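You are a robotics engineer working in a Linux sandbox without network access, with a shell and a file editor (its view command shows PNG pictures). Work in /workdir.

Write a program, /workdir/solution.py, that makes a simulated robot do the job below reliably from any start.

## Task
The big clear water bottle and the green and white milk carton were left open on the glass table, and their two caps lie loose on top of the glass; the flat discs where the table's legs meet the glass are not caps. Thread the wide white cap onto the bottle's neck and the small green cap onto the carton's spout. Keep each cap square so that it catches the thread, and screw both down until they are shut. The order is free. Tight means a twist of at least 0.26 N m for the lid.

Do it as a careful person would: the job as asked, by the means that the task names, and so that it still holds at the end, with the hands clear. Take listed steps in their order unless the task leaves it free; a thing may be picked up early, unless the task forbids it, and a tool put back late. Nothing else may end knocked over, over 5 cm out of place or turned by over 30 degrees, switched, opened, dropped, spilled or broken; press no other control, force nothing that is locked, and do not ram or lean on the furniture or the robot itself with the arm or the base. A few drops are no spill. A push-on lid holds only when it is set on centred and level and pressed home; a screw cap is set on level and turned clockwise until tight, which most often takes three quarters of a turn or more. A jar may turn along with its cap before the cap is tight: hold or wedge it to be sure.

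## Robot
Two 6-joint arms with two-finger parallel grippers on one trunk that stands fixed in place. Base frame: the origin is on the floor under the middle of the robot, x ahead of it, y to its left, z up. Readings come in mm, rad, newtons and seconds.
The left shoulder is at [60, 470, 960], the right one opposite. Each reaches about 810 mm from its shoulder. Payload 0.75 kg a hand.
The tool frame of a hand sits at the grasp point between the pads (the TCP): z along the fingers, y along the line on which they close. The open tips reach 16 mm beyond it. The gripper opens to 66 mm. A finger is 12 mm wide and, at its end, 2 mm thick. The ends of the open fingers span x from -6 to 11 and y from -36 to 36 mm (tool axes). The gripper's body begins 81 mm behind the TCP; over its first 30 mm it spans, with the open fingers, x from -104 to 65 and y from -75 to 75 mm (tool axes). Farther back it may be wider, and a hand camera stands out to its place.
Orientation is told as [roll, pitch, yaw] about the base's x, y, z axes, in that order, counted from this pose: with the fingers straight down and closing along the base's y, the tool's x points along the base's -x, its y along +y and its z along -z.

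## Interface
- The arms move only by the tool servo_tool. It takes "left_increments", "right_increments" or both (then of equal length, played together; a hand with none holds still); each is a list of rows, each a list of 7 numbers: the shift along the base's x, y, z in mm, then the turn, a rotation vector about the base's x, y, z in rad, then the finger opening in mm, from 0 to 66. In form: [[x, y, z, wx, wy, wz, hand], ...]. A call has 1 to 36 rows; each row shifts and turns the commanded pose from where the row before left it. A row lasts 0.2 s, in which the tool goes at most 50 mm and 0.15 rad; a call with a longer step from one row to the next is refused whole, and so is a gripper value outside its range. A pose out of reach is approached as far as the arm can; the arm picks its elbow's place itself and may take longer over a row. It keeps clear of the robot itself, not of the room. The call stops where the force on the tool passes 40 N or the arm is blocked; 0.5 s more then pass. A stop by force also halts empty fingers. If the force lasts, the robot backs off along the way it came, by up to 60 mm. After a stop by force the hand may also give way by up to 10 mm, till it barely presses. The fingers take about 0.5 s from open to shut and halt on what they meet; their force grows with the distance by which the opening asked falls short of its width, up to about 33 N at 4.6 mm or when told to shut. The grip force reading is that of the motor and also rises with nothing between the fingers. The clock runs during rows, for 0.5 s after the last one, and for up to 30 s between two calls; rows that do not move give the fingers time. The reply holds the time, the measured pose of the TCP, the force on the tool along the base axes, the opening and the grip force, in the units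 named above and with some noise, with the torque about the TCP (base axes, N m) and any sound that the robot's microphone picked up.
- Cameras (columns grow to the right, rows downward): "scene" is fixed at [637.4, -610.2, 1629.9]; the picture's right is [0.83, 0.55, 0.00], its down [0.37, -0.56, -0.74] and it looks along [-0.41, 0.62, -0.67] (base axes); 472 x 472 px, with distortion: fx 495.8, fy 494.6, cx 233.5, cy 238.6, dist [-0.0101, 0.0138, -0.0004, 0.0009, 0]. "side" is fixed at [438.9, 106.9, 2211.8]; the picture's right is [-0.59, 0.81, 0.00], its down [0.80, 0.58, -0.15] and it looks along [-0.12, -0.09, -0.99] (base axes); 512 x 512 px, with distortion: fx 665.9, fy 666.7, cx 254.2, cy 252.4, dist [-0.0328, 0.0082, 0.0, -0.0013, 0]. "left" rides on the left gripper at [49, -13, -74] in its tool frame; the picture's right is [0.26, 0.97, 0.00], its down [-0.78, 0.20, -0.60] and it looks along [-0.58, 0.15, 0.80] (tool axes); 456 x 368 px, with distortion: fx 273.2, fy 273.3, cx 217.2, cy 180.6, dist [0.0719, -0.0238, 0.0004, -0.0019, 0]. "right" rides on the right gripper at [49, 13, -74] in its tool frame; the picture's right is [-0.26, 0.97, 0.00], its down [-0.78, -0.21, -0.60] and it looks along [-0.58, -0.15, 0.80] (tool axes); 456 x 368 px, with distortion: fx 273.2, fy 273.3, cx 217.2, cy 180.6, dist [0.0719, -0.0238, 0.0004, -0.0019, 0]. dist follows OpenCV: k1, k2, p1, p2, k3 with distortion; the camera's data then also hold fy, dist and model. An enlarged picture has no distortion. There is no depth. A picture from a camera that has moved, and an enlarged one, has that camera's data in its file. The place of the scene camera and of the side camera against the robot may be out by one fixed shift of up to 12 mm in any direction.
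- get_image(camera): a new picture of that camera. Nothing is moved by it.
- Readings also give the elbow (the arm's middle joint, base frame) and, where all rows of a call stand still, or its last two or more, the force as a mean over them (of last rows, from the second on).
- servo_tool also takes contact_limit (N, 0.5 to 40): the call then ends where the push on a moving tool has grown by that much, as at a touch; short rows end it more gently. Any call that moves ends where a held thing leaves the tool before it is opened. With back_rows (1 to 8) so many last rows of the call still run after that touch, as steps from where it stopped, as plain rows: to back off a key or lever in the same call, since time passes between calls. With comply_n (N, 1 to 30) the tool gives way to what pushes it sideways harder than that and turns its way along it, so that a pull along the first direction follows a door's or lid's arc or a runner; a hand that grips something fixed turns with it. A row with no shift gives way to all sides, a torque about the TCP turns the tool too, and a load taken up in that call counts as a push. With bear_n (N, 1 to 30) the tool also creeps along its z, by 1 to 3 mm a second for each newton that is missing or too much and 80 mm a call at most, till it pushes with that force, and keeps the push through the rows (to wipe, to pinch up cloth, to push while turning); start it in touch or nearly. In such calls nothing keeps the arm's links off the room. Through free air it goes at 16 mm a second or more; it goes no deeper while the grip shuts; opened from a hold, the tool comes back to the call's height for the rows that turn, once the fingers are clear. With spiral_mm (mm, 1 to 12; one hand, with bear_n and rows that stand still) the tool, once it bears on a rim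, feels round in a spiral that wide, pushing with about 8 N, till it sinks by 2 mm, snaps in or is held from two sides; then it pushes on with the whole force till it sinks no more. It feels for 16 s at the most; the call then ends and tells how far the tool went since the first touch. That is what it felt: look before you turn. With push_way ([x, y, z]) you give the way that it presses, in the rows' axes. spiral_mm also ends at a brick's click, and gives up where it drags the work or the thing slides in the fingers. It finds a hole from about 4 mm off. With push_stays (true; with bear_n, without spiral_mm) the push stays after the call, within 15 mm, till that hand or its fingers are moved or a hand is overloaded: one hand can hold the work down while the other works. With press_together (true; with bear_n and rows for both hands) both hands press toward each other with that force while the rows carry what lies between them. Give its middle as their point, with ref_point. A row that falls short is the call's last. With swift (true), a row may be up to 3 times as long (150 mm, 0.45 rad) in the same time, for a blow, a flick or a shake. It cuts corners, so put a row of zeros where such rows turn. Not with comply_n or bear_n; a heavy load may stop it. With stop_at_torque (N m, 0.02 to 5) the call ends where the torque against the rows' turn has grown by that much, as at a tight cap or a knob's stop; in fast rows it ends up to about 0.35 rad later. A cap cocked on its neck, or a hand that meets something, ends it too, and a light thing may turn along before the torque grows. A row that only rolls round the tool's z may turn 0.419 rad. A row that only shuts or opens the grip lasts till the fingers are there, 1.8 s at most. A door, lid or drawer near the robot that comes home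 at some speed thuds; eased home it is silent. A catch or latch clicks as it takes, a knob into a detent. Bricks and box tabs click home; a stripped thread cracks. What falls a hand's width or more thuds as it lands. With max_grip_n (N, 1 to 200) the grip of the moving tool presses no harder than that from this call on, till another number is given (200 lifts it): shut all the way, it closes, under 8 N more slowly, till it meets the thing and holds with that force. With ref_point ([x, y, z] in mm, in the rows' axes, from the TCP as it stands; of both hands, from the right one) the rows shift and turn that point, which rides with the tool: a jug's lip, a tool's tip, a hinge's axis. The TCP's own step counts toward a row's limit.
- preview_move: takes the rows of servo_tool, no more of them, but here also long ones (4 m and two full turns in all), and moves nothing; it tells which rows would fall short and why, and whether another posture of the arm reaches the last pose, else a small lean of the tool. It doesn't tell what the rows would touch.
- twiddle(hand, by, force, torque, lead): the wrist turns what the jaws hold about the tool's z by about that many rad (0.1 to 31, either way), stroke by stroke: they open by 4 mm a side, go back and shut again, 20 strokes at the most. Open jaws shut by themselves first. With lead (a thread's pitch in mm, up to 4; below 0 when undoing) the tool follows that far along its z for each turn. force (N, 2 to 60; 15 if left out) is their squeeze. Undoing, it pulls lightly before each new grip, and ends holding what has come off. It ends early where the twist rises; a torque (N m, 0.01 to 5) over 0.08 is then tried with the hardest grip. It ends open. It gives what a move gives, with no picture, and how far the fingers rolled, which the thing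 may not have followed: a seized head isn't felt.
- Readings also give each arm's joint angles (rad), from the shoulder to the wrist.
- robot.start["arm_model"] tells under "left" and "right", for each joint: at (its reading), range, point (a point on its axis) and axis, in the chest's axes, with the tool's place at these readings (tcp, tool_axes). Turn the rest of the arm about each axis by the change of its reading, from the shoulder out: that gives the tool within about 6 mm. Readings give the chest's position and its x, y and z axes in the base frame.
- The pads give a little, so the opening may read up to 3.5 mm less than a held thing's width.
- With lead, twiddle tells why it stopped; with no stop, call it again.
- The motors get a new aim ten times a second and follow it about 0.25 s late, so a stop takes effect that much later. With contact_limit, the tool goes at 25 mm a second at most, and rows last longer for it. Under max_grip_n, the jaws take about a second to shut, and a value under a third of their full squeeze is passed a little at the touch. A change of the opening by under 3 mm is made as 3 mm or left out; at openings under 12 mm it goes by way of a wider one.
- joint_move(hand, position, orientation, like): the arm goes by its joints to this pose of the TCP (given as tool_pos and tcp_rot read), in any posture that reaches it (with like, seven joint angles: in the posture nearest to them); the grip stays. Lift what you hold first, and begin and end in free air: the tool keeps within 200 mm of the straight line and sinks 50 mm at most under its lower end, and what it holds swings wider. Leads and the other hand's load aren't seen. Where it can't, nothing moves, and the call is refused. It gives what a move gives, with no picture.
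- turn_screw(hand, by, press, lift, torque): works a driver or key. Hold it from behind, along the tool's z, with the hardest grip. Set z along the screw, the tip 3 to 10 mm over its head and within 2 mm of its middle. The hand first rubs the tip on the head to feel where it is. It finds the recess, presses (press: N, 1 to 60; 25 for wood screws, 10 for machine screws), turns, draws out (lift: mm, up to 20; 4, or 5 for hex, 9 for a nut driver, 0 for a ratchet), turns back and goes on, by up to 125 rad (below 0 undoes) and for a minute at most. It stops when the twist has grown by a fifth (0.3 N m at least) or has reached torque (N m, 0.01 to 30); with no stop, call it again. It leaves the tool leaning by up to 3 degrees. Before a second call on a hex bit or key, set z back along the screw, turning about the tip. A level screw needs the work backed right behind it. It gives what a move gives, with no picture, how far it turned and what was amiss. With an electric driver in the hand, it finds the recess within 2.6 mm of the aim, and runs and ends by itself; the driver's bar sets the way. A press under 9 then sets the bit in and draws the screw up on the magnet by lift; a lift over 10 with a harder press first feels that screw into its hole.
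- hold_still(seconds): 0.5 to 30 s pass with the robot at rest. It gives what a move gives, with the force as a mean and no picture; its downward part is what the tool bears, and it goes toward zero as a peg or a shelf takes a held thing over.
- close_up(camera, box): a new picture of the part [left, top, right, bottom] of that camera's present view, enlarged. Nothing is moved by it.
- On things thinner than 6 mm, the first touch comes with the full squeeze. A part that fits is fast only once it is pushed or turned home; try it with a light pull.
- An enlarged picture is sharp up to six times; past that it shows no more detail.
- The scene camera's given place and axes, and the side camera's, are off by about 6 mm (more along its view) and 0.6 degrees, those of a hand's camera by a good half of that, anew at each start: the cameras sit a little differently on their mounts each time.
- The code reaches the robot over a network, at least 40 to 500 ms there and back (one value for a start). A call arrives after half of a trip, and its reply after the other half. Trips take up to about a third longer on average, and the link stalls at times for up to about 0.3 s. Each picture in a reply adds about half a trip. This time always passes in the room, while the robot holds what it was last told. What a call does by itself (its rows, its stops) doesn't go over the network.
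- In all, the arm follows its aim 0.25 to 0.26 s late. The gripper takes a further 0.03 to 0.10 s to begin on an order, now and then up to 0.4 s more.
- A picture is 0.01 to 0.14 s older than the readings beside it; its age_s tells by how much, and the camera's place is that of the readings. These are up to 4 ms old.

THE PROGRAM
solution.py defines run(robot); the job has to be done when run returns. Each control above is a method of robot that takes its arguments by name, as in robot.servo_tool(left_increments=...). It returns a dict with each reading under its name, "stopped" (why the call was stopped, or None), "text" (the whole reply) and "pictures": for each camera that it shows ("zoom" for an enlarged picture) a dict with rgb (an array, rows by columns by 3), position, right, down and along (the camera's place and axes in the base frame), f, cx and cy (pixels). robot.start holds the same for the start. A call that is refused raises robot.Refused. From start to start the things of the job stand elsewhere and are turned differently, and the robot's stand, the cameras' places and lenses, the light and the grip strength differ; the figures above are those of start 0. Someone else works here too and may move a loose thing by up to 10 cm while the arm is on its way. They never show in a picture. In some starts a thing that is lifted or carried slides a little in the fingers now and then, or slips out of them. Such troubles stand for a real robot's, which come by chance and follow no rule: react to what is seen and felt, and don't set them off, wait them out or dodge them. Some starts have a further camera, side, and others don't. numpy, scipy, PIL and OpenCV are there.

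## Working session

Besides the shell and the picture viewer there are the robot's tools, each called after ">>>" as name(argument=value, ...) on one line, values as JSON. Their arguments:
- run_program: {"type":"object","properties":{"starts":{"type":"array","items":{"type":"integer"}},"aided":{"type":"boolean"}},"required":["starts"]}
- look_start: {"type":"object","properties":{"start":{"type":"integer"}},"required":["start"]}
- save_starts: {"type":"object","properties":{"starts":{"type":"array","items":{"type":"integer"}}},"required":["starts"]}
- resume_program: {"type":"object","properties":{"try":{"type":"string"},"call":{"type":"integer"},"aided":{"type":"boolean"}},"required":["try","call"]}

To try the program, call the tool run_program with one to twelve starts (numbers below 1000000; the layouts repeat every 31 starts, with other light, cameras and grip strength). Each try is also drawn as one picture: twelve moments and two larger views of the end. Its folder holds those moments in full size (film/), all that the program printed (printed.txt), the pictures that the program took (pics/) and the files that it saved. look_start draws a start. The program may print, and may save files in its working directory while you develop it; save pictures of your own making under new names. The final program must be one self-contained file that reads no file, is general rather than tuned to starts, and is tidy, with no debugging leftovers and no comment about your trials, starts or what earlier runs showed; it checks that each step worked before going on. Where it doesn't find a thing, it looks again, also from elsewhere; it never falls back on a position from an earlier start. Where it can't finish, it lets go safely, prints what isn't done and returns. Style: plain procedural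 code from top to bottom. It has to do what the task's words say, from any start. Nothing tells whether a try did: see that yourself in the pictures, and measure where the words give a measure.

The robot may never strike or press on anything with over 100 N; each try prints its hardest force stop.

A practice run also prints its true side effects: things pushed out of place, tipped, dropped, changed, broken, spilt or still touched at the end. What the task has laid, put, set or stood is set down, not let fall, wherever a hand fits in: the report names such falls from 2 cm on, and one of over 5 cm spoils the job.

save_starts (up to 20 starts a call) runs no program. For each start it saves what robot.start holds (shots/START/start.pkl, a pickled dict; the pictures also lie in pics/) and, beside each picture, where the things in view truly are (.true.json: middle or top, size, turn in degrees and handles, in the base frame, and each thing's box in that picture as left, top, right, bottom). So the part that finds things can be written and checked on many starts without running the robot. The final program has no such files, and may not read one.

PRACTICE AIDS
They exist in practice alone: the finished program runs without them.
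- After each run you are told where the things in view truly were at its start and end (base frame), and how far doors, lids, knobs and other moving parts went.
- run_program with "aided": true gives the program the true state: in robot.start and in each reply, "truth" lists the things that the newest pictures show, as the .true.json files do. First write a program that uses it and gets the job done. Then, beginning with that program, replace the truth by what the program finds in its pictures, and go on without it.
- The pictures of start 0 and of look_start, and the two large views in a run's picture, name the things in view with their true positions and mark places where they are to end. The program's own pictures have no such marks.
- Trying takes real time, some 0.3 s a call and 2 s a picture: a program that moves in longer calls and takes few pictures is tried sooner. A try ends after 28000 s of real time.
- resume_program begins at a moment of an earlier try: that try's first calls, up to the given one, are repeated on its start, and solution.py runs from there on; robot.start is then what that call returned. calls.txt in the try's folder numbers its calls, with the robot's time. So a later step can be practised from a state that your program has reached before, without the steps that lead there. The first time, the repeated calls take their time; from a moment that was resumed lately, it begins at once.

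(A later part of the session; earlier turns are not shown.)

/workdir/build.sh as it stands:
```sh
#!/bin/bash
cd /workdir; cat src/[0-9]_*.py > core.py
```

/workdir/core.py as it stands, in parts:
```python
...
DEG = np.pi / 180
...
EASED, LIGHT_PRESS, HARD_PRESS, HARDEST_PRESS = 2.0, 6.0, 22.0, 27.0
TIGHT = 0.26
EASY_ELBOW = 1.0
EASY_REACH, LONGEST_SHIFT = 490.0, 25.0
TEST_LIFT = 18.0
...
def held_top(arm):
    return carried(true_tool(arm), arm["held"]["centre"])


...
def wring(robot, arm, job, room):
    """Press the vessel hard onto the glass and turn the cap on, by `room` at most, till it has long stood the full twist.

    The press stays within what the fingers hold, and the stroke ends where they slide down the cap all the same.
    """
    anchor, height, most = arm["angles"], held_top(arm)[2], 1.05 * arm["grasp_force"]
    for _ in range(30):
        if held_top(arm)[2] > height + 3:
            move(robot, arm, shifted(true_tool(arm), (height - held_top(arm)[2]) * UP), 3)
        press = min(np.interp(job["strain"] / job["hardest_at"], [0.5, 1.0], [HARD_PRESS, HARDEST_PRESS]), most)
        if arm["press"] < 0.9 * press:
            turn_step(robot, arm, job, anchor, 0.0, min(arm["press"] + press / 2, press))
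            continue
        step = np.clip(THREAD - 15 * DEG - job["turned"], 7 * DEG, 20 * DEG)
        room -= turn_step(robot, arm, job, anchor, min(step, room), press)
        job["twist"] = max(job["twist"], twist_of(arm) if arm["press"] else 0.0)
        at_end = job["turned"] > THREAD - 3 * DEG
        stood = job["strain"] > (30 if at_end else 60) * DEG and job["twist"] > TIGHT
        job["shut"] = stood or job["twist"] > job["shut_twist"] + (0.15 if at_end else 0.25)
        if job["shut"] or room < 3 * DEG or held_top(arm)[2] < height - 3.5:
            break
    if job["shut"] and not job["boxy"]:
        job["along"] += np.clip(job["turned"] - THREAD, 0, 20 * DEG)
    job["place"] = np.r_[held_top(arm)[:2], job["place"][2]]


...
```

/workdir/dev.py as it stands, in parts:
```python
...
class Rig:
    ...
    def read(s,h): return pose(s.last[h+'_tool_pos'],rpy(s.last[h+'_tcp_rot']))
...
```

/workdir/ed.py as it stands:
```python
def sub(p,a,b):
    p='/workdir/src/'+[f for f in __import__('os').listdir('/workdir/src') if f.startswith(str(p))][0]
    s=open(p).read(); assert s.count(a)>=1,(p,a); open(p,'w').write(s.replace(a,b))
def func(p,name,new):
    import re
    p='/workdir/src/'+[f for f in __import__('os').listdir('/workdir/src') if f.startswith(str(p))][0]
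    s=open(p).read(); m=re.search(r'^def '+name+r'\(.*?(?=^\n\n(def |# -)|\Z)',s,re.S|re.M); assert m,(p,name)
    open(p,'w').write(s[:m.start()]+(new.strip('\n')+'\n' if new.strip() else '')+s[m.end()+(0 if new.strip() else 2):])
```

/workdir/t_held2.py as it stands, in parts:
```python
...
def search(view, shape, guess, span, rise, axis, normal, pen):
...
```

View /workdir/runs/055_start1026/film.png

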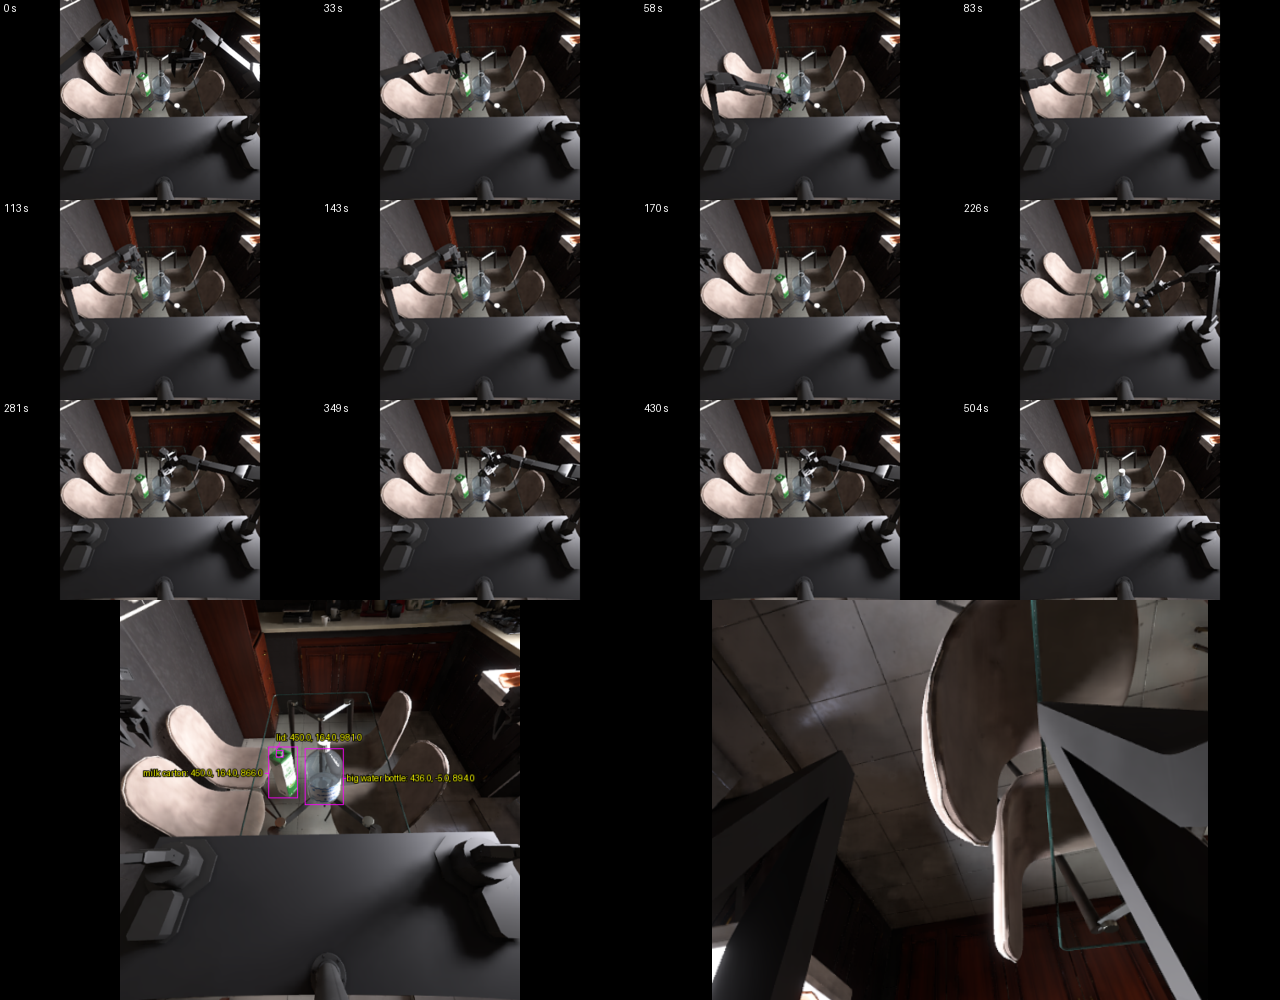

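```bash
cd /workdir && n=$(grep -n "SEATED.*wc" runs/053_start96/dbg.txt | head -1 | cut -d: -f1); sed -n "$n,\$p" runs/053_start96/dbg.txt | grep -v "measure\|settle" | cut -c1-210
```

```text
[172|278] SEATED rel 0 turned 0 along 0 wc[430, 0, 1031] y-123 t0 bottle[431, 0, 894] y-89 t0
[173|281]   step 30/30 press 6 [ 430.7    1.8 1046.3] [-10. -20.   5.] e1.04 tw -0.14 strain 0 rel 24 turned 30 along 0 wc[430, -1, 1031] y-153 t1 bottle[430, -3, 895] y-95 t1
[174|284]   step 30/30 press 6 [ 429.1    1.7 1046.3] [-12. -24.  -3.] e0.73 tw -0.06 strain 0 rel 52 turned 61 along 0 wc[429, -2, 1030] y177 t0 bottle[429, -2, 894] y-97 t0
[174|284] TURN_CAP  [ 429.1    1.7 1045.8] tw 0.00 rel 52 turned 61 along 0 wc[429, -2, 1030] y177 t0 bottle[429, -2, 894] y-97 t0
[174|284] plan_strokes [82. -3. 45.]
[177|289] LET_GO  [ 429.1    1.7 1045.8] tw 0.00 rel 52 turned 61 along 0 wc[428, -3, 1030] y177 t0 bottle[428, -3, 894] y-97 t0
[191|310] REGRIP  [ 428.9   -2.3 1044.7] tw 0.00 rel 52 turned 61 along 0 wc[428, -3, 1030] y177 t0 bottle[428, -3, 894] y-97 t0
[192|312]   step 28/28 press 6 [ 427.1   -1.1 1044.7] [13. 15.  9.] e1.20 tw -0.05 strain 0 rel 80 turned 89 along 0 wc[428, -2, 1030] y149 t0 bottle[428, -2, 894] y-97 t0
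[193|315]   step 28/28 press 6 [ 426.5    0.7 1045.2] [ -9. -17.   1.] e1.08 tw 0.00 strain 0 rel 108 turned 117 along 0 wc[428, -2, 1029] y120 t0 bottle[428, -2, 894] y-98 t0
[194|318]   step 28/29 press 6 [ 426.4    1.7 1045.1] [-11. -20.   3.] e0.70 tw -0.03 strain 0 rel 135 turned 145 along 0 wc[428, -2, 1029] y93 t0 bottle[428, -2, 894] y-98 t0
[194|318] TURN_CAP  [ 426.4    1.7 1044.7] tw 0.00 rel 135 turned 145 along 0 wc[428, -2, 1029] y93 t0 bottle[428, -2, 894] y-98 t0
[194|318] plan_strokes [82. -8. 45.]
[197|324] LET_GO  [ 426.4    1.7 1044.7] tw 0.00 rel 136 turned 145 along 0 wc[428, -2, 1029] y92 t0 bottle[428, -2, 894] y-98 t0
[210|344] REGRIP  [ 429.5    0.7 1043.6] tw 0.00 rel 136 turned 145 along 0 wc[429, -2, 1029] y92 t0 bottle[429, -2, 894] y-98 t0
[211|346]   step 30/30 press 6 [ 428.2    3.3 1043.8] [11. 13.  7.] e1.17 tw -0.05 strain 0 rel 164 turned 175 along 0 wc[428, 0, 1029] y62 t0 bottle[428, 0, 894] y-100 t0
[212|349]   step 31/30 press 6 [ 431.5    0.6 1044.1] [ 2. -3.  7.] e1.05 tw -0.08 strain 0 rel 188 turned 205 along 0 wc[432, -3, 1028] y32 t0 bottle[432, -3, 894] y-106 t0
[213|351]   step 30/30 press 6 [ 431.8    1.2 1044. ] [-11. -26.  -0.] e0.56 tw -0.06 strain 0 rel 219 turned 235 along 0 wc[432, -3, 1028] y1 t0 bottle[432, -3, 894] y-106 t0
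[213|351] TURN_CAP  [ 431.8    1.2 1043.6] tw 0.00 rel 219 turned 235 along 0 wc[432, -3, 1028] y1 t0 bottle[432, -3, 894] y-106 t0
[213|351] plan_strokes [82. -3. 45.]
[216|357] LET_GO  [ 431.8    1.2 1043.6] tw 0.00 rel 219 turned 235 along 0 wc[432, -3, 1028] y1 t0 bottle[432, -3, 894] y-106 t0
[223|370] REGRIP  [ 432.8    0.2 1042.9] tw 0.00 rel 219 turned 235 along 0 wc[432, -3, 1028] y1 t0 bottle[432, -3, 894] y-106 t0
[224|371]   step -0/0 press 11 [ 432.7    0.6 1043.2] [ 2.  2. 20.] e1.15 tw -0.12 strain 0 rel 219 turned 235 along 0 wc[432, -2, 1028] y1 t0 bottle[432, -3, 894] y-106 t0
[225|372]   step -0/0 press 22 [ 432.6    0.5 1043.2] [-15. -16.  16.] e1.15 tw -0.36 strain 0 rel 218 turned 235 along 0 wc[432, -3, 1028] y2 t0 bottle[432, -3, 894] y-106 t0
[226|374]   step 20/20 press 22 [ 432.9    1.  1042.8] [ -8. -14.  18.] e1.14 tw -0.04 strain 0 rel 238 turned 255 along 0 wc[432, -3, 1028] y-18 t0 bottle[432, -3, 894] y-106 t0
[227|376]   step 7/7 press 22 [ 433.1    1.  1042.8] [-10. -19.  16.] e1.10 tw 0.11 strain 0 rel 244 turned 262 along 0 wc[432, -3, 1028] y-24 t0 bottle[432, -3, 894] y-106 t0
[228|377]   step 7/7 press 22 [ 432.5    0.8 1042.7] [ -9. -20.  18.] e1.06 tw 0.18 strain 0 rel 251 turned 269 along 0 wc[432, -3, 1028] y-31 t0 bottle[432, -3, 894] y-106 t0
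[229|378]   step 6/7 press 22 [ 432.7    0.8 1042.6] [ -7. -17.  17.] e0.99 tw 0.33 strain 0 rel 257 turned 276 along 0 wc[432, -3, 1028] y-37 t0 bottle[432, -3, 894] y-106 t0
[230|379]   step 7/7 press 22 [ 433.     1.  1041.9] [-10. -21.  18.] e0.90 tw 0.41 strain 7 rel 262 turned 272 along 10 wc[432, -3, 1028] y-42 t0 bottle[432, -3, 894] y-106 t0
[231|381]   step 6/7 press 22 [ 432.9    0.9 1041.9] [-11. -23.  16.] e0.82 tw 0.47 strain 13 rel 268 turned 270 along 19 wc[432, -3, 1027] y-48 t0 bottle[432, -3, 894] y-106 t0
[232|382]   step 7/7 press 22 [ 432.9    0.9 1041.7] [-11. -25.  16.] e0.69 tw 0.57 strain 20 rel 270 turned 270 along 26 wc[431, -3, 1027] y-54 t0 bottle[431, -3, 894] y-110 t0
[232|382] WRING  [ 432.9    0.9 1042.9] tw 0.57 rel 270 turned 270 along 26 wc[431, -3, 1027] y-54 t0 bottle[431, -3, 894] y-110 t0
[232|382] plan_strokes [82. -3. 45.]
[235|389] LET_GO  [ 432.9    0.9 1042.9] tw 0.57 rel 270 turned 270 along 26 wc[431, -3, 1027] y-55 t0 bottle[431, -3, 894] y-111 t0
[245|404] REGRIP  [ 434.4    1.  1041.3] tw 0.57 rel 269 turned 270 along 26 wc[432, -4, 1028] y-54 t0 bottle[432, -4, 894] y-111 t0
[246|406]   step -0/0 press 11 [ 433.8    1.5 1041.2] [-5. -5. 15.] e1.14 tw -0.26 strain 20 rel 269 turned 270 along 26 wc[432, -4, 1028] y-54 t0 bottle[432, -4, 894] y-111 t0
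[247|407]   step 0/0 press 22 [ 434.1    1.4 1041.2] [-2. -1. 30.] e1.15 tw -0.09 strain 20 rel 269 turned 270 along 26 wc[432, -3, 1027] y-54 t0 bottle[432, -4, 894] y-111 t0
[248|409]   step 6/7 press 22 [ 434.2    2.1 1040.4] [14. 18. 19.] e1.15 tw 0.06 strain 20 rel 269 turned 276 along 26 wc[432, -3, 1028] y-59 t0 bottle[432, -3, 894] y-116 t0
[249|410]   step 7/7 press 22 [ 435.     1.5 1038.2] [ 6.  5. 32.] e1.16 tw 0.14 strain 20 rel 269 turned 284 along 26 wc[432, -3, 1027] y-60 t0 bottle[433, -3, 894] y-117 t0
[250|412]   step 7/7 press 22 [ 434.1    0.9 1037.2] [ -9. -17.  18.] e1.15 tw 0.40 strain 27 rel 270 turned 280 along 36 wc[432, -4, 1027] y-64 t0 bottle[432, -4, 894] y-120 t0
[250|412] WRING  [ 434.1    0.9 1041.3] tw 0.57 rel 270 turned 280 along 36 wc[432, -4, 1027] y-64 t0 bottle[432, -4, 894] y-120 t0
[250|412] plan_strokes [82. -3. 45.]
[253|418] LET_GO  [ 434.1    0.9 1041.3] tw 0.57 rel 270 turned 280 along 36 wc[431, -4, 1027] y-64 t0 bottle[431, -4, 894] y-120 t0
[265|433] REGRIP  [ 434.9    0.4 1041.3] tw 0.57 rel 269 turned 280 along 36 wc[433, -5, 1028] y-63 t0 bottle[432, -5, 894] y-120 t0
[266|435]   step -0/0 press 11 [ 434.2    0.9 1041.2] [-10. -11.  14.] e1.16 tw -0.18 strain 27 rel 269 turned 280 along 36 wc[432, -4, 1028] y-63 t0 bottle[432, -4, 894] y-120 t0
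[267|436]   step -0/0 press 22 [ 434.2    0.7 1041. ] [-1. -0. 32.] e1.16 tw -0.22 strain 27 rel 269 turned 280 along 36 wc[432, -4, 1028] y-63 t0 bottle[432, -4, 894] y-120 t0
[268|438]   step 7/7 press 22 [ 434.9    1.1 1040.9] [ 8. 10. 15.] e1.16 tw 0.25 strain 27 rel 270 turned 287 along 36 wc[433, -4, 1027] y-70 t0 bottle[433, -4, 894] y-126 t0
[269|439]   step 6/7 press 22 [ 435.3    2.6 1040.5] [ 8.  7. 35.] e1.18 tw 0.51 strain 33 rel 270 turned 284 along 45 wc[433, -3, 1027] y-75 t0 bottle[433, -3, 894] y-131 t0
[269|439] WRING  [ 435.3    2.6 1041.3] tw 0.57 rel 270 turned 284 along 59 wc[433, -3, 1027] y-75 t0 bottle[433, -3, 894] y-131 t0
[269|439] plan_strokes [82. -3. 45.]
[270|441]   step 1/0 press 2 [ 436.    -1.4 1041. ] [-11. -13. -10.] e1.16 tw -0.04 strain 33 rel 269 turned 284 along 59 wc[434, -7, 1028] y-75 t1 bottle[434, -5, 895] y-132 t1
[271|444]   step -19/-19 press 2 [ 438.9    2.5 1040.2] [-16. -15.  -1.] e1.12 tw -0.56 strain 33 rel 269 turned 284 along 39 wc[438, -3, 1027] y-56 t0 bottle[438, -3, 894] y-113 t0
[272|446]   step -20/-19 press 2 [ 434.6    1.9 1039.9] [-20. -15.   0.] e0.98 tw -0.66 strain 33 rel 269 turned 284 along 20 wc[434, -4, 1027] y-37 t0 bottle[434, -4, 894] y-94 t0
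[272|446] TURN_CAP  [ 434.6    1.9 1041.3] tw 0.57 rel 269 turned 284 along 20 wc[434, -4, 1027] y-37 t0 bottle[434, -4, 894] y-94 t0
[272|446] plan_strokes [82. -3. 45.]
[273|447]   step -0/0 press 2 [ 434.5    1.8 1039.9] [-11. -10.  -2.] e0.97 tw -0.43 strain 33 rel 270 turned 284 along 20 wc[434, -4, 1028] y-37 t0 bottle[434, -4, 894] y-93 t0
[274|449]   step -20/-20 press 2 [ 439.2   -0.5 1039.9] [-26. -20.  -5.] e0.64 tw -0.76 strain 33 rel 269 turned 284 along 0 wc[439, -6, 1028] y-17 t0 bottle[439, -6, 894] y-74 t0
[274|449] TURN_CAP  [ 439.2   -0.5 1041.3] tw 0.57 rel 269 turned 284 along 0 wc[439, -6, 1028] y-17 t0 bottle[439, -6, 894] y-74 t0
[276|453] LET_GO  [ 439.2   -0.5 1041.3] tw 0.57 rel 270 turned 284 along 0 wc[439, -7, 1027] y-17 t0 bottle[439, -7, 894] y-73 t0
[277|453] LEAVE_AS_FOUND  [ 440.    -3.4 1041.6] tw 0.57 rel 270 turned 284 along 0 wc[439, -7, 1027] y-17 t0 bottle[439, -7, 894] y-73 t0
[278|459] Done: the green cap on the carton is shut, with a twist of 0.38 N m.
[278|459] Done: the white cap on the bottle is shut, with a twist of 0.57 N m.
```

```bash
cd /workdir && cat > t_al.py <<'EOF'
import glob,re
for d in sorted(glob.glob('runs/0[3-9][0-9]_*')):
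    try: L=open(d+'/dbg.txt').read().split('\n')
    except: continue
    W=[l for l in L if 'WRING' in l and 'wc[' in l]; S=[l for l in L if ' SEATED' in l and 'wc[' in l]; E=[l for l in L if 'LEAVE' in l and 'wc[' in l]
    if not W or not S: continue
    y=lambda l:int(re.search(r'bottle\[.*?\] y(\S+)',l).group(1))
    w=lambda a:(a+180)%360-180
    m=re.search(r'rel (\S+) turned (\S+) along (\S+)',W[-1]); ps=[l for l in L if 'plan_strokes' in l][-1].split('plan_strokes')[1]
    n=sum('REGRIP' in l and 'wc[' in l for l in L)
    tr=w(y(S[0])-y(W[-1]))
    print(d[5:],'wrings',len(W),'regrips',n,m.groups(),'true',tr,'err',int(m.group(3))-tr,'end',w(y(E[-1])-y(S[0])) if E else None,ps)
EOF
python t_al.py
```

```text
042_start1 wrings 1 regrips 3 ('270', '277', '33') true 38 err -5 end -6  [ 80. -15.  35.]
042_start29 wrings 1 regrips 3 ('271', '270', '27') true 17 err 10 end 9  [  -1. -106.   30.]
042_start5 wrings 2 regrips 6 ('270', '270', '34') true 34 err 0 end -1  [78. -7. 55.]
047_start62 wrings 2 regrips 4 ('270', '273', '48') true 51 err -3 end -5  [86. -9. 45.]
047_start64 wrings 1 regrips 3 ('271', '270', '31') true 30 err 1 end 0  [ -17. -112.   35.]
047_start66 wrings 1 regrips 3 ('271', '270', '33') true 33 err 0 end -3  [  -8. -118.   35.]
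047_start68 wrings 1 regrips 3 ('271', '270', '25') true 23 err 2 end 1  [  -8. -108.   35.]
047_start69 wrings 1 regrips 3 ('271', '270', '22') true 20 err 2 end 1  [ 88. -22.  35.]
047_start70 wrings 1 regrips 3 ('272', '270', '24') true 22 err 2 end 2  [ 83. -17.  40.]
049_start64 wrings 3 regrips 5 ('271', '307', '46') true 66 err -20 end -21  [ -12. -112.   35.]
049_start74 wrings 1 regrips 3 ('270', '270', '31') true 21 err 10 end 9  [  -7. -112.   40.]
049_start80 wrings 2 regrips 5 ('270', '295', '47') true 69 err -22 end -22  [70. 10. 55.]
050_start64 wrings 1 regrips 3 ('271', '270', '32') true 31 err 1 end -1  [ -12. -112.   35.]
050_start74 wrings 1 regrips 3 ('270', '270', '25') true 22 err 3 end 2  [  -8. -113.   40.]
050_start77 wrings 2 regrips 4 ('270', '280', '57') true 51 err 6 end 7  [83. -7. 45.]
053_start105 wrings 1 regrips 3 ('271', '270', '24') true 22 err 2 end 1  [  -8. -113.   40.]
053_start108 wrings 3 regrips 5 ('270', '287', '64') true 53 err 11 end 9  [88. -7. 45.]
053_start110 wrings 1 regrips 3 ('271', '270', '37') true 33 err 4 end 5  [82. -3. 45.]
053_start120 wrings 1 regrips 3 ('272', '270', '33') true 32 err 1 end -2  [82. -8. 40.]
053_start94 wrings 1 regrips 3 ('270', '270', '31') true 31 err 0 end -1  [ 84. -16.  35.]
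053_start96 wrings 3 regrips 5 ('270', '284', '59') true 42 err 17 end 16  [82. -3. 45.]
```

```bash
cd /workdir && python - <<'EOF'
from ed import *
sub(0,'''TIGHT = 0.26
''','''TIGHT = 0.26
GRIP_GIVE = 5 * DEG
''')
sub(8,'''    The press stays within what the fingers hold, and the stroke ends where they slide down the cap all the same.
    """
    anchor, height, most = arm["angles"], held_top(arm)[2], 1.05 * arm["grasp_force"]
''','''    The press stays within what the fingers hold, and the stroke ends where they slide down the cap all the same.
    A round vessel is taken to turn along with all that goes beyond the thread, less what each new grip gives.
    """
    anchor, height, most = arm["angles"], held_top(arm)[2], 1.05 * arm["grasp_force"]
    if job["strain"] and not job["boxy"]:
        job["along"] -= GRIP_GIVE
''')
EOF
./build.sh; cp core.py core56.py; cp core.py solution.py; python -c "import solution"; python -c "
print([ (2015+k*31*7+l, (2015+k*31*7+l)%31) for k,l in enumerate([0,2,4,5,6,7,9,10,13,14,18,19])])"
```

```text
[(2015, 0), (2234, 2), (2453, 4), (2671, 5), (2889, 6), (3107, 7), (3326, 9), (3544, 10), (3764, 13), (3982, 14), (4203, 18), (4421, 19)]
```

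>>> run_program(starts=[2015,2234,2453,2671,2889,3107,3326,3544,3764,3982,4203,4421])

```text
start 2015: the program ran to its end; ended at 351 s after 232 calls; force stops 0; side effects: none; picture: runs/056_start2015/film.png
truly, at the start (base frame, mm): big water bottle middle [430.0, 0.0, 894.0], turned -90.0 degrees; milk carton middle [476.0, 197.0, 866.0], turned 40.0 degrees; lid middle [310.0, -130.0, 764.0], turned -90.0 degrees; lid middle [290.0, 100.0, 755.0], turned -90.0 degrees
truly, at the end (base frame, mm): big water bottle middle [431.0, 2.0, 894.0], turned -92.0 degrees; milk carton middle [459.0, 202.0, 866.0], turned 40.0 degrees; lid middle [459.0, 202.0, 981.0], turned 70.0 degrees
Done: the green cap on the carton is shut, with a twist of 0.34 N m.
Done: the white cap on the bottle is shut, with a twist of 0.52 N m.

start 2234: the program ran to its end; ended at 493 s after 311 calls; force stops 0; side effects: none; picture: runs/056_start2234/film.png
truly, at the start (base frame, mm): big water bottle middle [430.0, 50.0, 894.0], turned -90.0 degrees; milk carton middle [383.0, 202.0, 866.0], turned 17.0 degrees; lid middle [290.0, 150.0, 755.0], turned -90.0 degrees
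truly, at the end (base frame, mm): big water bottle middle [430.0, 49.0, 894.0], turned -91.0 degrees; milk carton middle [387.0, 197.0, 866.0], turned 16.0 degrees; lid middle [387.0, 197.0, 981.0], turned -124.0 degrees
Done: the green cap on the carton is shut, with a twist of 0.29 N m.
Done: the white cap on the bottle is shut, with a twist of 0.45 N m.

start 2453: the program ran to its end; ended at 363 s after 256 calls; force stops 0; side effects: none; picture: runs/056_start2453/film.png
truly, at the start (base frame, mm): big water bottle middle [430.0, 50.0, 894.0], turned -90.0 degrees; milk carton middle [477.0, 213.0, 866.0], turned -48.0 degrees; lid middle [290.0, 150.0, 755.0], turned -90.0 degrees
truly, at the end (base frame, mm): big water bottle middle [430.0, 45.0, 894.0], turned -87.0 degrees; milk carton middle [478.0, 212.0, 866.0], turned -51.0 degrees; lid middle [478.0, 212.0, 981.0], turned 66.0 degrees
Done: the green cap on the carton is shut, with a twist of 0.32 N m.
Done: the white cap on the bottle is shut, with a twist of 0.63 N m.

start 2671: the program ran to its end; ended at 666 s after 326 calls; force stops 0; side effects: none; picture: runs/056_start2671/film.png
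truly, at the start (base frame, mm): big water bottle middle [480.0, 0.0, 894.0], turned -90.0 degrees; milk carton middle [331.0, 195.0, 866.0], turned 5.0 degrees; lid middle [360.0, -130.0, 764.0], turned -90.0 degrees; lid middle [340.0, 100.0, 755.0], turned -90.0 degrees
truly, at the end (base frame, mm): big water bottle middle [483.0, -1.0, 894.0], turned -92.0 degrees; milk carton middle [331.0, 195.0, 866.0], turned 5.0 degrees; lid middle [323.0, 211.0, 982.0], turned 153.0 degrees
Attempt 1 at the green cap on the carton failed: the cap slipped out of the fingers
Attempt 2 at the green cap on the carton failed: the cap was not found
Attempt 3 at the green cap on the carton failed: the cap was not found
Attempt 4 at the green cap on the carton failed: the cap was not found
Not done: the green cap on the carton is not set on.
Done: the white cap on the bottle is shut, with a twist of 0.49 N m.

start 2889: the program ran to its end; ended at 407 s after 268 calls; force stops 0; side effects: none; picture: runs/056_start2889/film.png
truly, at the start (base frame, mm): big water bottle middle [462.0, 80.0, 894.0], turned -178.0 degrees; milk carton middle [436.0, 249.0, 866.0], turned 18.0 degrees; lid middle [290.0, 100.0, 755.0], turned -90.0 degrees
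truly, at the end (base frame, mm): big water bottle middle [457.0, 78.0, 894.0], turned -179.0 degrees; milk carton middle [437.0, 248.0, 866.0], turned 17.0 degrees; lid middle [437.0, 248.0, 981.0], turned -162.0 degrees; lid middle [457.0, 78.0, 1027.0], turned 71.0 degrees
Done: the green cap on the carton is shut, with a twist of 0.30 N m.
Done: the white cap on the bottle is shut, with a twist of 0.65 N m.

start 3107: the program ran to its end; ended at 413 s after 242 calls; force stops 0; side effects: none; picture: runs/056_start3107/film.png
truly, at the start (base frame, mm): big water bottle middle [430.0, -50.0, 894.0], turned -90.0 degrees; milk carton middle [432.0, 155.0, 866.0], turned -180.0 degrees; lid middle [310.0, -180.0, 764.0], turned -90.0 degrees; lid middle [290.0, 50.0, 755.0], turned -90.0 degrees
truly, at the end (base frame, mm): big water bottle middle [430.0, -57.0, 894.0], turned -89.0 degrees; milk carton middle [435.0, 148.0, 866.0], turned 179.0 degrees; lid middle [435.0, 148.0, 981.0], turned -126.0 degrees; lid middle [430.0, -57.0, 1027.0], turned -45.0 degrees
Done: the green cap on the carton is shut, with a twist of 0.48 N m.
Done: the white cap on the bottle is shut, with a twist of 0.55 N m.

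start 3326: the program ran to its end; ended at 398 s after 256 calls; force stops 0; side effects: none; picture: runs/056_start3326/film.png
truly, at the start (base frame, mm): big water bottle middle [430.0, 0.0, 894.0], turned -90.0 degrees; milk carton middle [343.0, 236.0, 866.0], turned 23.0 degrees; lid middle [290.0, 100.0, 755.0], turned -90.0 degrees
truly, at the end (base frame, mm): big water bottle middle [433.0, 0.0, 894.0], turned -99.0 degrees; milk carton middle [347.0, 232.0, 866.0], turned 21.0 degrees; lid middle [347.0, 232.0, 981.0], turned -137.0 degrees
Done: the green cap on the carton is shut, with a twist of 0.47 N m.
Done: the white cap on the bottle is shut, with a twist of 0.48 N m.

start 3544: the program ran to its end; ended at 448 s after 256 calls; force stops 0; side effects: none; picture: runs/056_start3544/film.png
truly, at the start (base frame, mm): big water bottle middle [430.0, 0.0, 894.0], turned -90.0 degrees; milk carton middle [316.0, 261.0, 866.0], turned 23.0 degrees; lid middle [290.0, 100.0, 755.0], turned -90.0 degrees
truly, at the end (base frame, mm): big water bottle middle [434.0, 0.0, 894.0], turned -90.0 degrees; milk carton middle [321.0, 257.0, 866.0], turned 22.0 degrees; lid middle [321.0, 257.0, 981.0], turned -145.0 degrees
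Done: the green cap on the carton is shut, with a twist of 0.39 N m.
Done: the white cap on the bottle is shut, with a twist of 0.53 N m.

start 3764: the program ran to its end; ended at 418 s after 231 calls; force stops 0; side effects: none; picture: runs/056_start3764/film.png
truly, at the start (base frame, mm): big water bottle middle [430.0, -50.0, 894.0], turned -90.0 degrees; milk carton middle [442.0, 211.0, 866.0], turned 167.0 degrees; lid middle [310.0, -180.0, 764.0], turned -90.0 degrees; lid middle [290.0, 50.0, 755.0], turned -90.0 degrees
truly, at the end (base frame, mm): big water bottle middle [433.0, -52.0, 894.0], turned -89.0 degrees; milk carton middle [443.0, 208.0, 866.0], turned 164.0 degrees; lid middle [443.0, 208.0, 981.0], turned 40.0 degrees
Done: the green cap on the carton is shut, with a twist of 0.38 N m.
Done: the white cap on the bottle is shut, with a twist of 0.62 N m.

start 3982: the program ran to its end; ended at 474 s after 244 calls; force stops 0; side effects: none; picture: runs/056_start3982/film.png
truly, at the start (base frame, mm): big water bottle middle [430.0, 0.0, 894.0], turned -90.0 degrees; milk carton middle [303.0, 242.0, 866.0], turned -179.0 degrees; lid middle [290.0, 100.0, 755.0], turned -90.0 degrees
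truly, at the end (base frame, mm): big water bottle middle [430.0, 3.0, 894.0], turned -82.0 degrees; milk carton middle [303.0, 242.0, 866.0], turned -179.0 degrees; lid middle [303.0, 242.0, 981.0], turned -144.0 degrees
Done: the green cap on the carton is shut, with a twist of 0.35 N m.
Done: the white cap on the bottle is shut, with a twist of 0.50 N m.

start 4203: the program ran to its end; ended at 449 s after 270 calls; force stops 0; side effects: none; picture: runs/056_start4203/film.png
truly, at the start (base frame, mm): big water bottle middle [448.0, 51.0, 894.0], turned 85.0 degrees; milk carton middle [387.0, 217.0, 866.0], turned -148.0 degrees; lid middle [310.0, -180.0, 764.0], turned -90.0 degrees; lid middle [290.0, 50.0, 755.0], turned -90.0 degrees
truly, at the end (base frame, mm): big water bottle middle [449.0, 55.0, 894.0], turned 80.0 degrees; milk carton middle [394.0, 211.0, 866.0], turned -150.0 degrees; lid middle [394.0, 211.0, 981.0], turned -109.0 degrees
Done: the green cap on the carton is shut, with a twist of 0.36 N m.
Done: the white cap on the bottle is shut, with a twist of 0.51 N m.

start 4421: the program ran to its end; ended at 336 s after 247 calls; force stops 0; side effects: none; picture: runs/056_start4421/film.png
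truly, at the start (base frame, mm): big water bottle middle [430.0, 50.0, 894.0], turned -90.0 degrees; milk carton middle [382.0, 208.0, 866.0], turned 76.0 degrees; lid middle [290.0, 150.0, 755.0], turned -90.0 degrees
truly, at the end (base frame, mm): big water bottle middle [431.0, 49.0, 894.0], turned -90.0 degrees; milk carton middle [387.0, 206.0, 866.0], turned 75.0 degrees; lid middle [387.0, 206.0, 981.0], turned 37.0 degrees
Done: the green cap on the carton is shut, with a twist of 0.40 N m.
Done: the white cap on the bottle is shut, with a twist of 0.64 N m.
```

```bash
cd /workdir; ls runs/056_start2671/ runs/056_start2671/pics | head -80; sed -n 1,75p runs/056_start2671/calls.txt | cut -c1-170
```

```text
runs/056_start2671/:
calls.txt
film
film.png
pics
printed.txt
solution.py

runs/056_start2671/pics:
000_left.json
000_left.png
000_right.json
000_right.png
000_scene.json
000_scene.png
004_left.json
004_left.png
006_left.json
006_left.png
010_left.json
010_left.png
013_left.json
013_left.png
014_zoom.json
014_zoom.png
017_left.json
017_left.png
018_zoom.json
018_zoom.png
021_left.json
021_left.png
022_zoom.json
022_zoom.png
025_left.json
025_left.png
026_zoom.json
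026_zoom.png
028_left.json
028_left.png
029_zoom.json
029_zoom.png
030_zoom.json
030_zoom.png
033_left.json
033_left.png
034_zoom.json
034_zoom.png
036_left.json
036_left.png
037_zoom.json
037_zoom.png
045_zoom.json
045_zoom.png
047_zoom.json
047_zoom.png
051_zoom.json
051_zoom.png
052_zoom.json
052_zoom.png
060_left.json
060_left.png
063_left.json
063_left.png
067_left.json
067_left.png
071_left.json
071_left.png
076_left.json
076_left.png
080_left.json
080_left.png
081_zoom.json
081_zoom.png
084_left.json
084_left.png
085_zoom.json
085_zoom.png
087_left.json
087_left.png
088_zoom.json
1 4.3 s servo_tool
2 8.7 s servo_tool
3 8.8 s get_image
4 11.3 s servo_tool
5 11.4 s get_image
6 19.5 s servo_tool
7 21.4 s servo_tool
8 21.6 s get_image
9 29.1 s servo_tool
10 29.2 s get_image
11 29.6 s close_up
12 34.6 s servo_tool
13 34.8 s get_image
14 35.1 s close_up
15 41.7 s servo_tool
16 41.9 s get_image
17 42.2 s close_up
18 47.9 s servo_tool
19 48.1 s get_image
20 48.4 s close_up
21 51.5 s servo_tool
22 51.7 s get_image
23 52.0 s close_up
24 52.4 s close_up
25 57.7 s servo_tool
26 57.9 s get_image
27 58.2 s close_up
28 61.1 s servo_tool
29 61.3 s get_image
30 61.6 s close_up
31 63.6 s servo_tool
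32 64.7 s servo_tool
33 66.4 s servo_tool
34 67.5 s servo_tool
35 69.0 s servo_tool
36 69.2 s close_up
37 70.8 s servo_tool
38 71.0 s close_up
39 79.1 s servo_tool
40 81.8 s servo_tool
41 82.0 s close_up
42 82.3 s close_up
43 85.3 s servo_tool
44 86.8 s servo_tool
45 88.5 s servo_tool
46 92.2 s servo_tool
47 94.7 s servo_tool
48 94.9 s get_image
49 97.3 s servo_tool
50 97.5 s get_image
51 105.7 s servo_tool
52 107.5 s servo_tool
53 107.8 s get_image
54 110.8 s servo_tool
55 112.1 s servo_tool
56 112.3 s get_image
57 120.3 s servo_tool
58 123.2 s servo_tool
59 124.5 s servo_tool
60 124.7 s get_image
61 137.8 s servo_tool
62 140.9 s servo_tool
63 141.1 s get_image
64 141.4 s close_up
65 146.6 s servo_tool
66 146.8 s get_image
67 147.1 s close_up
68 153.6 s servo_tool
69 153.8 s get_image
70 154.1 s close_up
71 159.9 s servo_tool
72 160.1 s get_image
73 160.4 s close_up
74 163.5 s servo_tool
75 163.7 s get_image
```

View /workdir/runs/056_start2671/film.png

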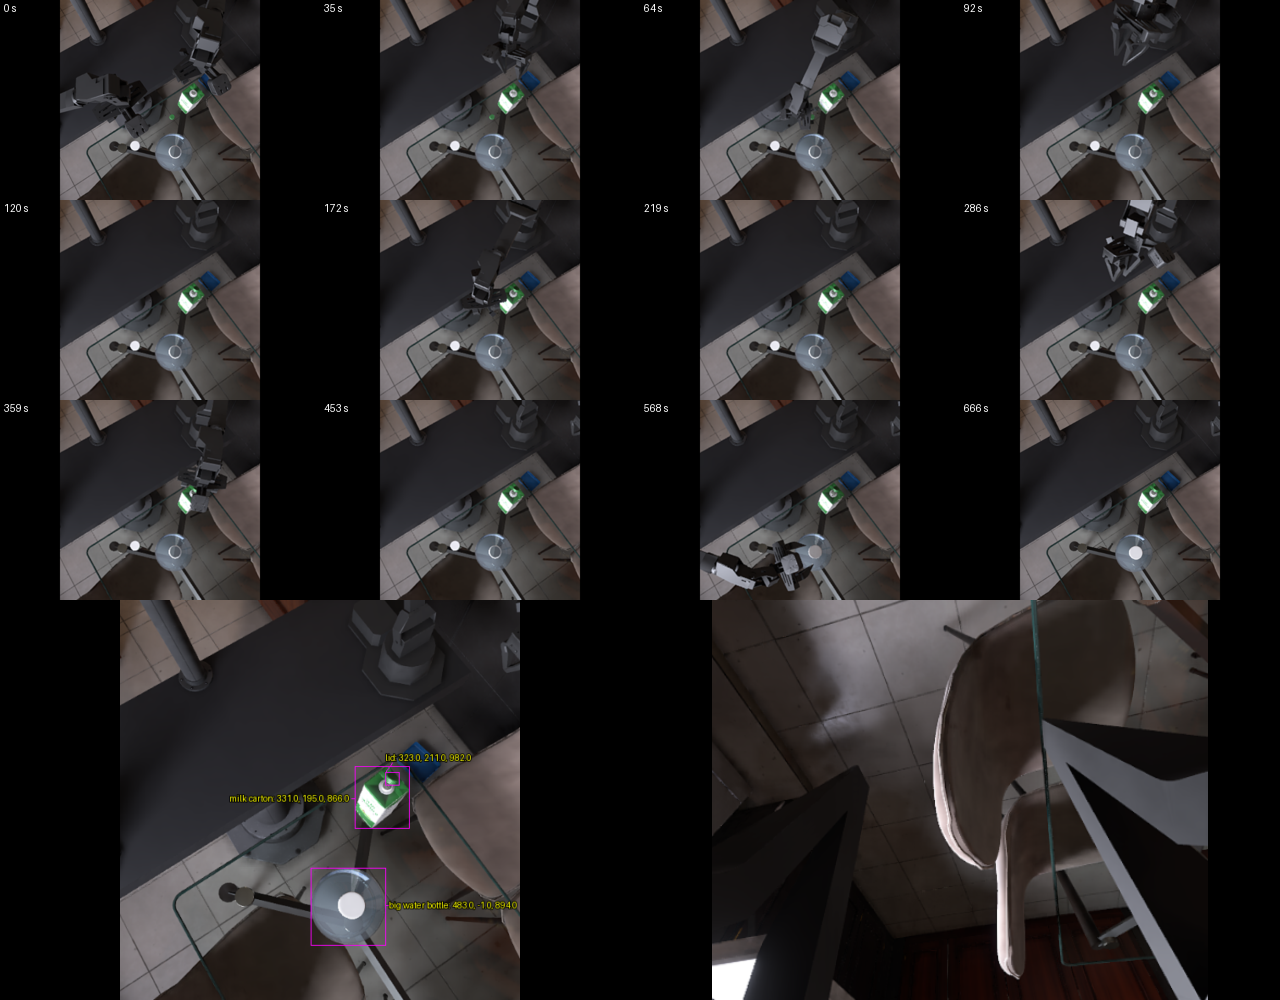

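```bash
cd /workdir && python - <<'EOF'
import cv2,numpy as np
ims=[cv2.imread(f'runs/056_start2671/pics/{n}.png') for n in ('037_zoom','045_zoom','047_zoom','051_zoom','052_zoom','081_zoom','085_zoom','088_zoom')]
ims=[cv2.resize(i,(342,276)) for i in ims]
cv2.imwrite('t.png',np.vstack([np.hstack(ims[:4]),np.hstack(ims[4:])]))
EOF
grep -h "left the tool" runs/*/dbg.txt | cut -c1-150; grep -l "slipped out" runs/*/printed.txt
```

```text
[75|135] STOP stopped in row 32 (left hand): the held thing left the tool; the commanded pose is now the []
[50|103] STOP stopped in row 11 (left hand): the held thing left the tool; the commanded pose is now the []
[166|271] STOP stopped in row 5 (left hand): the held thing left the tool; the commanded pose is now the  []
[125|199] STOP stopped in row 8 (left hand): the held thing left the tool; the commanded pose is now the  []
runs/047_start64/printed.txt
runs/050_start64/printed.txt
runs/052_start63/printed.txt
runs/052_start65/printed.txt
runs/056_start2671/printed.txt
```

View /workdir/t.png

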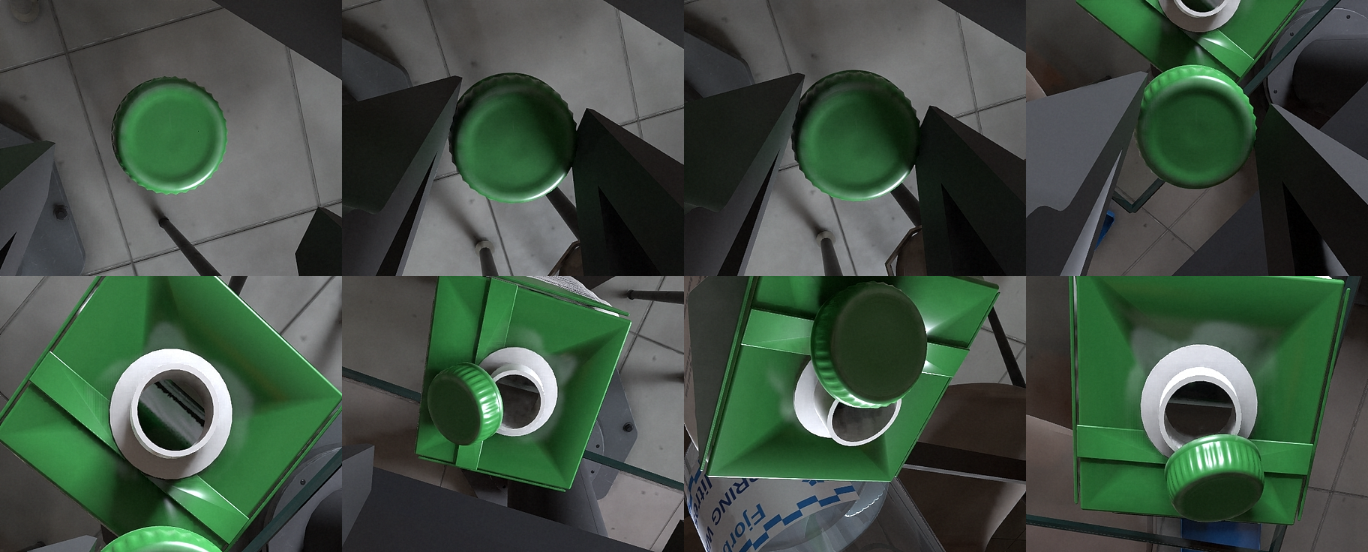

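```bash
cd /workdir && cat > t_sl.py <<'EOF'
import glob,re,numpy as np
for d in sorted(glob.glob('runs/0[3-9][0-9]_*')):
    try: L=open(d+'/dbg.txt').read().split('\n')
    except: continue
    holds=[];cur=None
    for l in L:
        m=re.match(r'\[(\d+)\|(\d+)\] held \[(.*?)\] \[(.*?)\] scale (\S+).*?m\d\.\d+ (\S+)',l)
        if m:
            c=np.array(m.group(3).split(),float); key=(m.group(5),float(m.group(6))>35)
            if cur is None or cur['key']!=key: cur=dict(key=key,t0=int(m.group(2)),c=c,c0=c,ev=[],t=int(m.group(2))); holds.append(cur)
            if np.linalg.norm(c-cur['c'])>2: cur['ev'].append((cur['t']-cur['t0'],int(m.group(2))-cur['t0'],round(float(np.linalg.norm(c-cur['c'])),1)))
            cur['c']=c; cur['t']=int(m.group(2))
        m=re.match(r'\[(\d+)\|(\d+)\].*left the tool',l)
        if m and cur: cur['ev'].append(('OUT',int(m.group(2))-cur['t0']))
    print(d[5:],' | '.join(f"{'W' if h['key'][1] else 'G'} z{h['c0'][2]:.1f} {h['t']-h['t0']}s {h['ev'] or ''}" for h in holds))
EOF
python t_sl.py
```

```text
042_start1 G z8.3 8s  | W z-5.2 7s 
042_start29 G z7.8 6s  | W z-5.9 8s 
042_start5 G z8.0 13s  | W z-5.1 63s [(2, 7, 2.5)]
046_start5 
047_start62 G z6.5 9s  | W z-4.6 8s 
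047_start64 G z5.8 49s [('OUT', 65)] | W z-5.7 7s 
047_start66 G z7.1 8s  | W z-6.1 8s 
047_start68 G z6.1 12s  | W z-6.0 7s 
047_start69 G z5.6 6s  | W z-5.6 17s 
047_start70 G z5.6 14s  | W z-5.2 7s [(2, 7, 4.4)]
048_start66 
048_start71 
048_start72 
048_start73 
048_start74 
048_start75 
048_start76 
048_start77 
048_start78 
048_start79 
048_start80 
048_start82 
049_start64 G z5.9 2s  | G z6.5 37s [(1, 15, 2.8)] | W z-5.1 2s  | W z-6.1 6s 
049_start74 W z-3.6 2s  | W z-5.7 7s 
049_start80 G z5.2 2s  | G z5.2 28s  | W z-6.8 11s  | W z-4.9 6s 
050_start64 G z6.2 12s [(1, 12, 4.3), ('OUT', 34)] | W z-5.8 88s [(1, 11, 6.0), (11, 88, 3.6)]
050_start74 G z7.3 87s  | W z-5.8 90s [(2, 13, 3.5)]
050_start77 G z6.2 89s  | W z-4.7 12s [(2, 12, 10.8)] | W z-4.4 8s 
051_start58 G z9.8 9s 
051_start63 G z8.0 72s [(2, 8, 4.2)]
051_start65 G z8.2 8s 
051_start74 G z7.3 9s 
051_start77 G z7.3 8s 
051_start79 G z8.9 35s [(8, 22, 4.3)]
052_start58 G z8.1 292s 
052_start63 G z8.7 193s [(77, 96, 3.3), (163, 179, 5.3), ('OUT', 196)] | W z-4.9 330s [(65, 83, 4.0)]
052_start65 G z7.9 122s [(2, 8, 3.1), (72, 91, 2.2), ('OUT', 125)] | G z10.3 295s [(65, 78, 2.7), (154, 177, 2.9), (233, 249, 5.2), (249, 266, 2.7)]
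052_start79 G z8.5 278s [(1, 8, 2.0)]
053_start105 G z8.3 9s  | W z-4.6 6s 
053_start108 G z7.9 8s  | W z-4.9 7s 
053_start110 G z8.6 8s  | W z-5.5 6s 
053_start120 G z7.4 8s  | W z-5.8 47s [(6, 28, 3.8), (28, 47, 3.2)]
053_start94 G z10.2 39s  | W z-5.3 7s 
053_start96 G z7.4 9s  | W z-5.5 6s 
054_start120 G z7.5 103s [(2, 8, 2.1)] | W z-5.2 115s [(2, 6, 5.2)]
054_start79 G z9.0 101s [(22, 41, 2.6), (55, 76, 2.9)] | W z-5.6 131s [(2, 6, 4.4), (61, 79, 4.4)]
054_start94 G z9.3 114s [(30, 50, 5.6)] | W z-5.6 151s [(75, 99, 2.3)]
```

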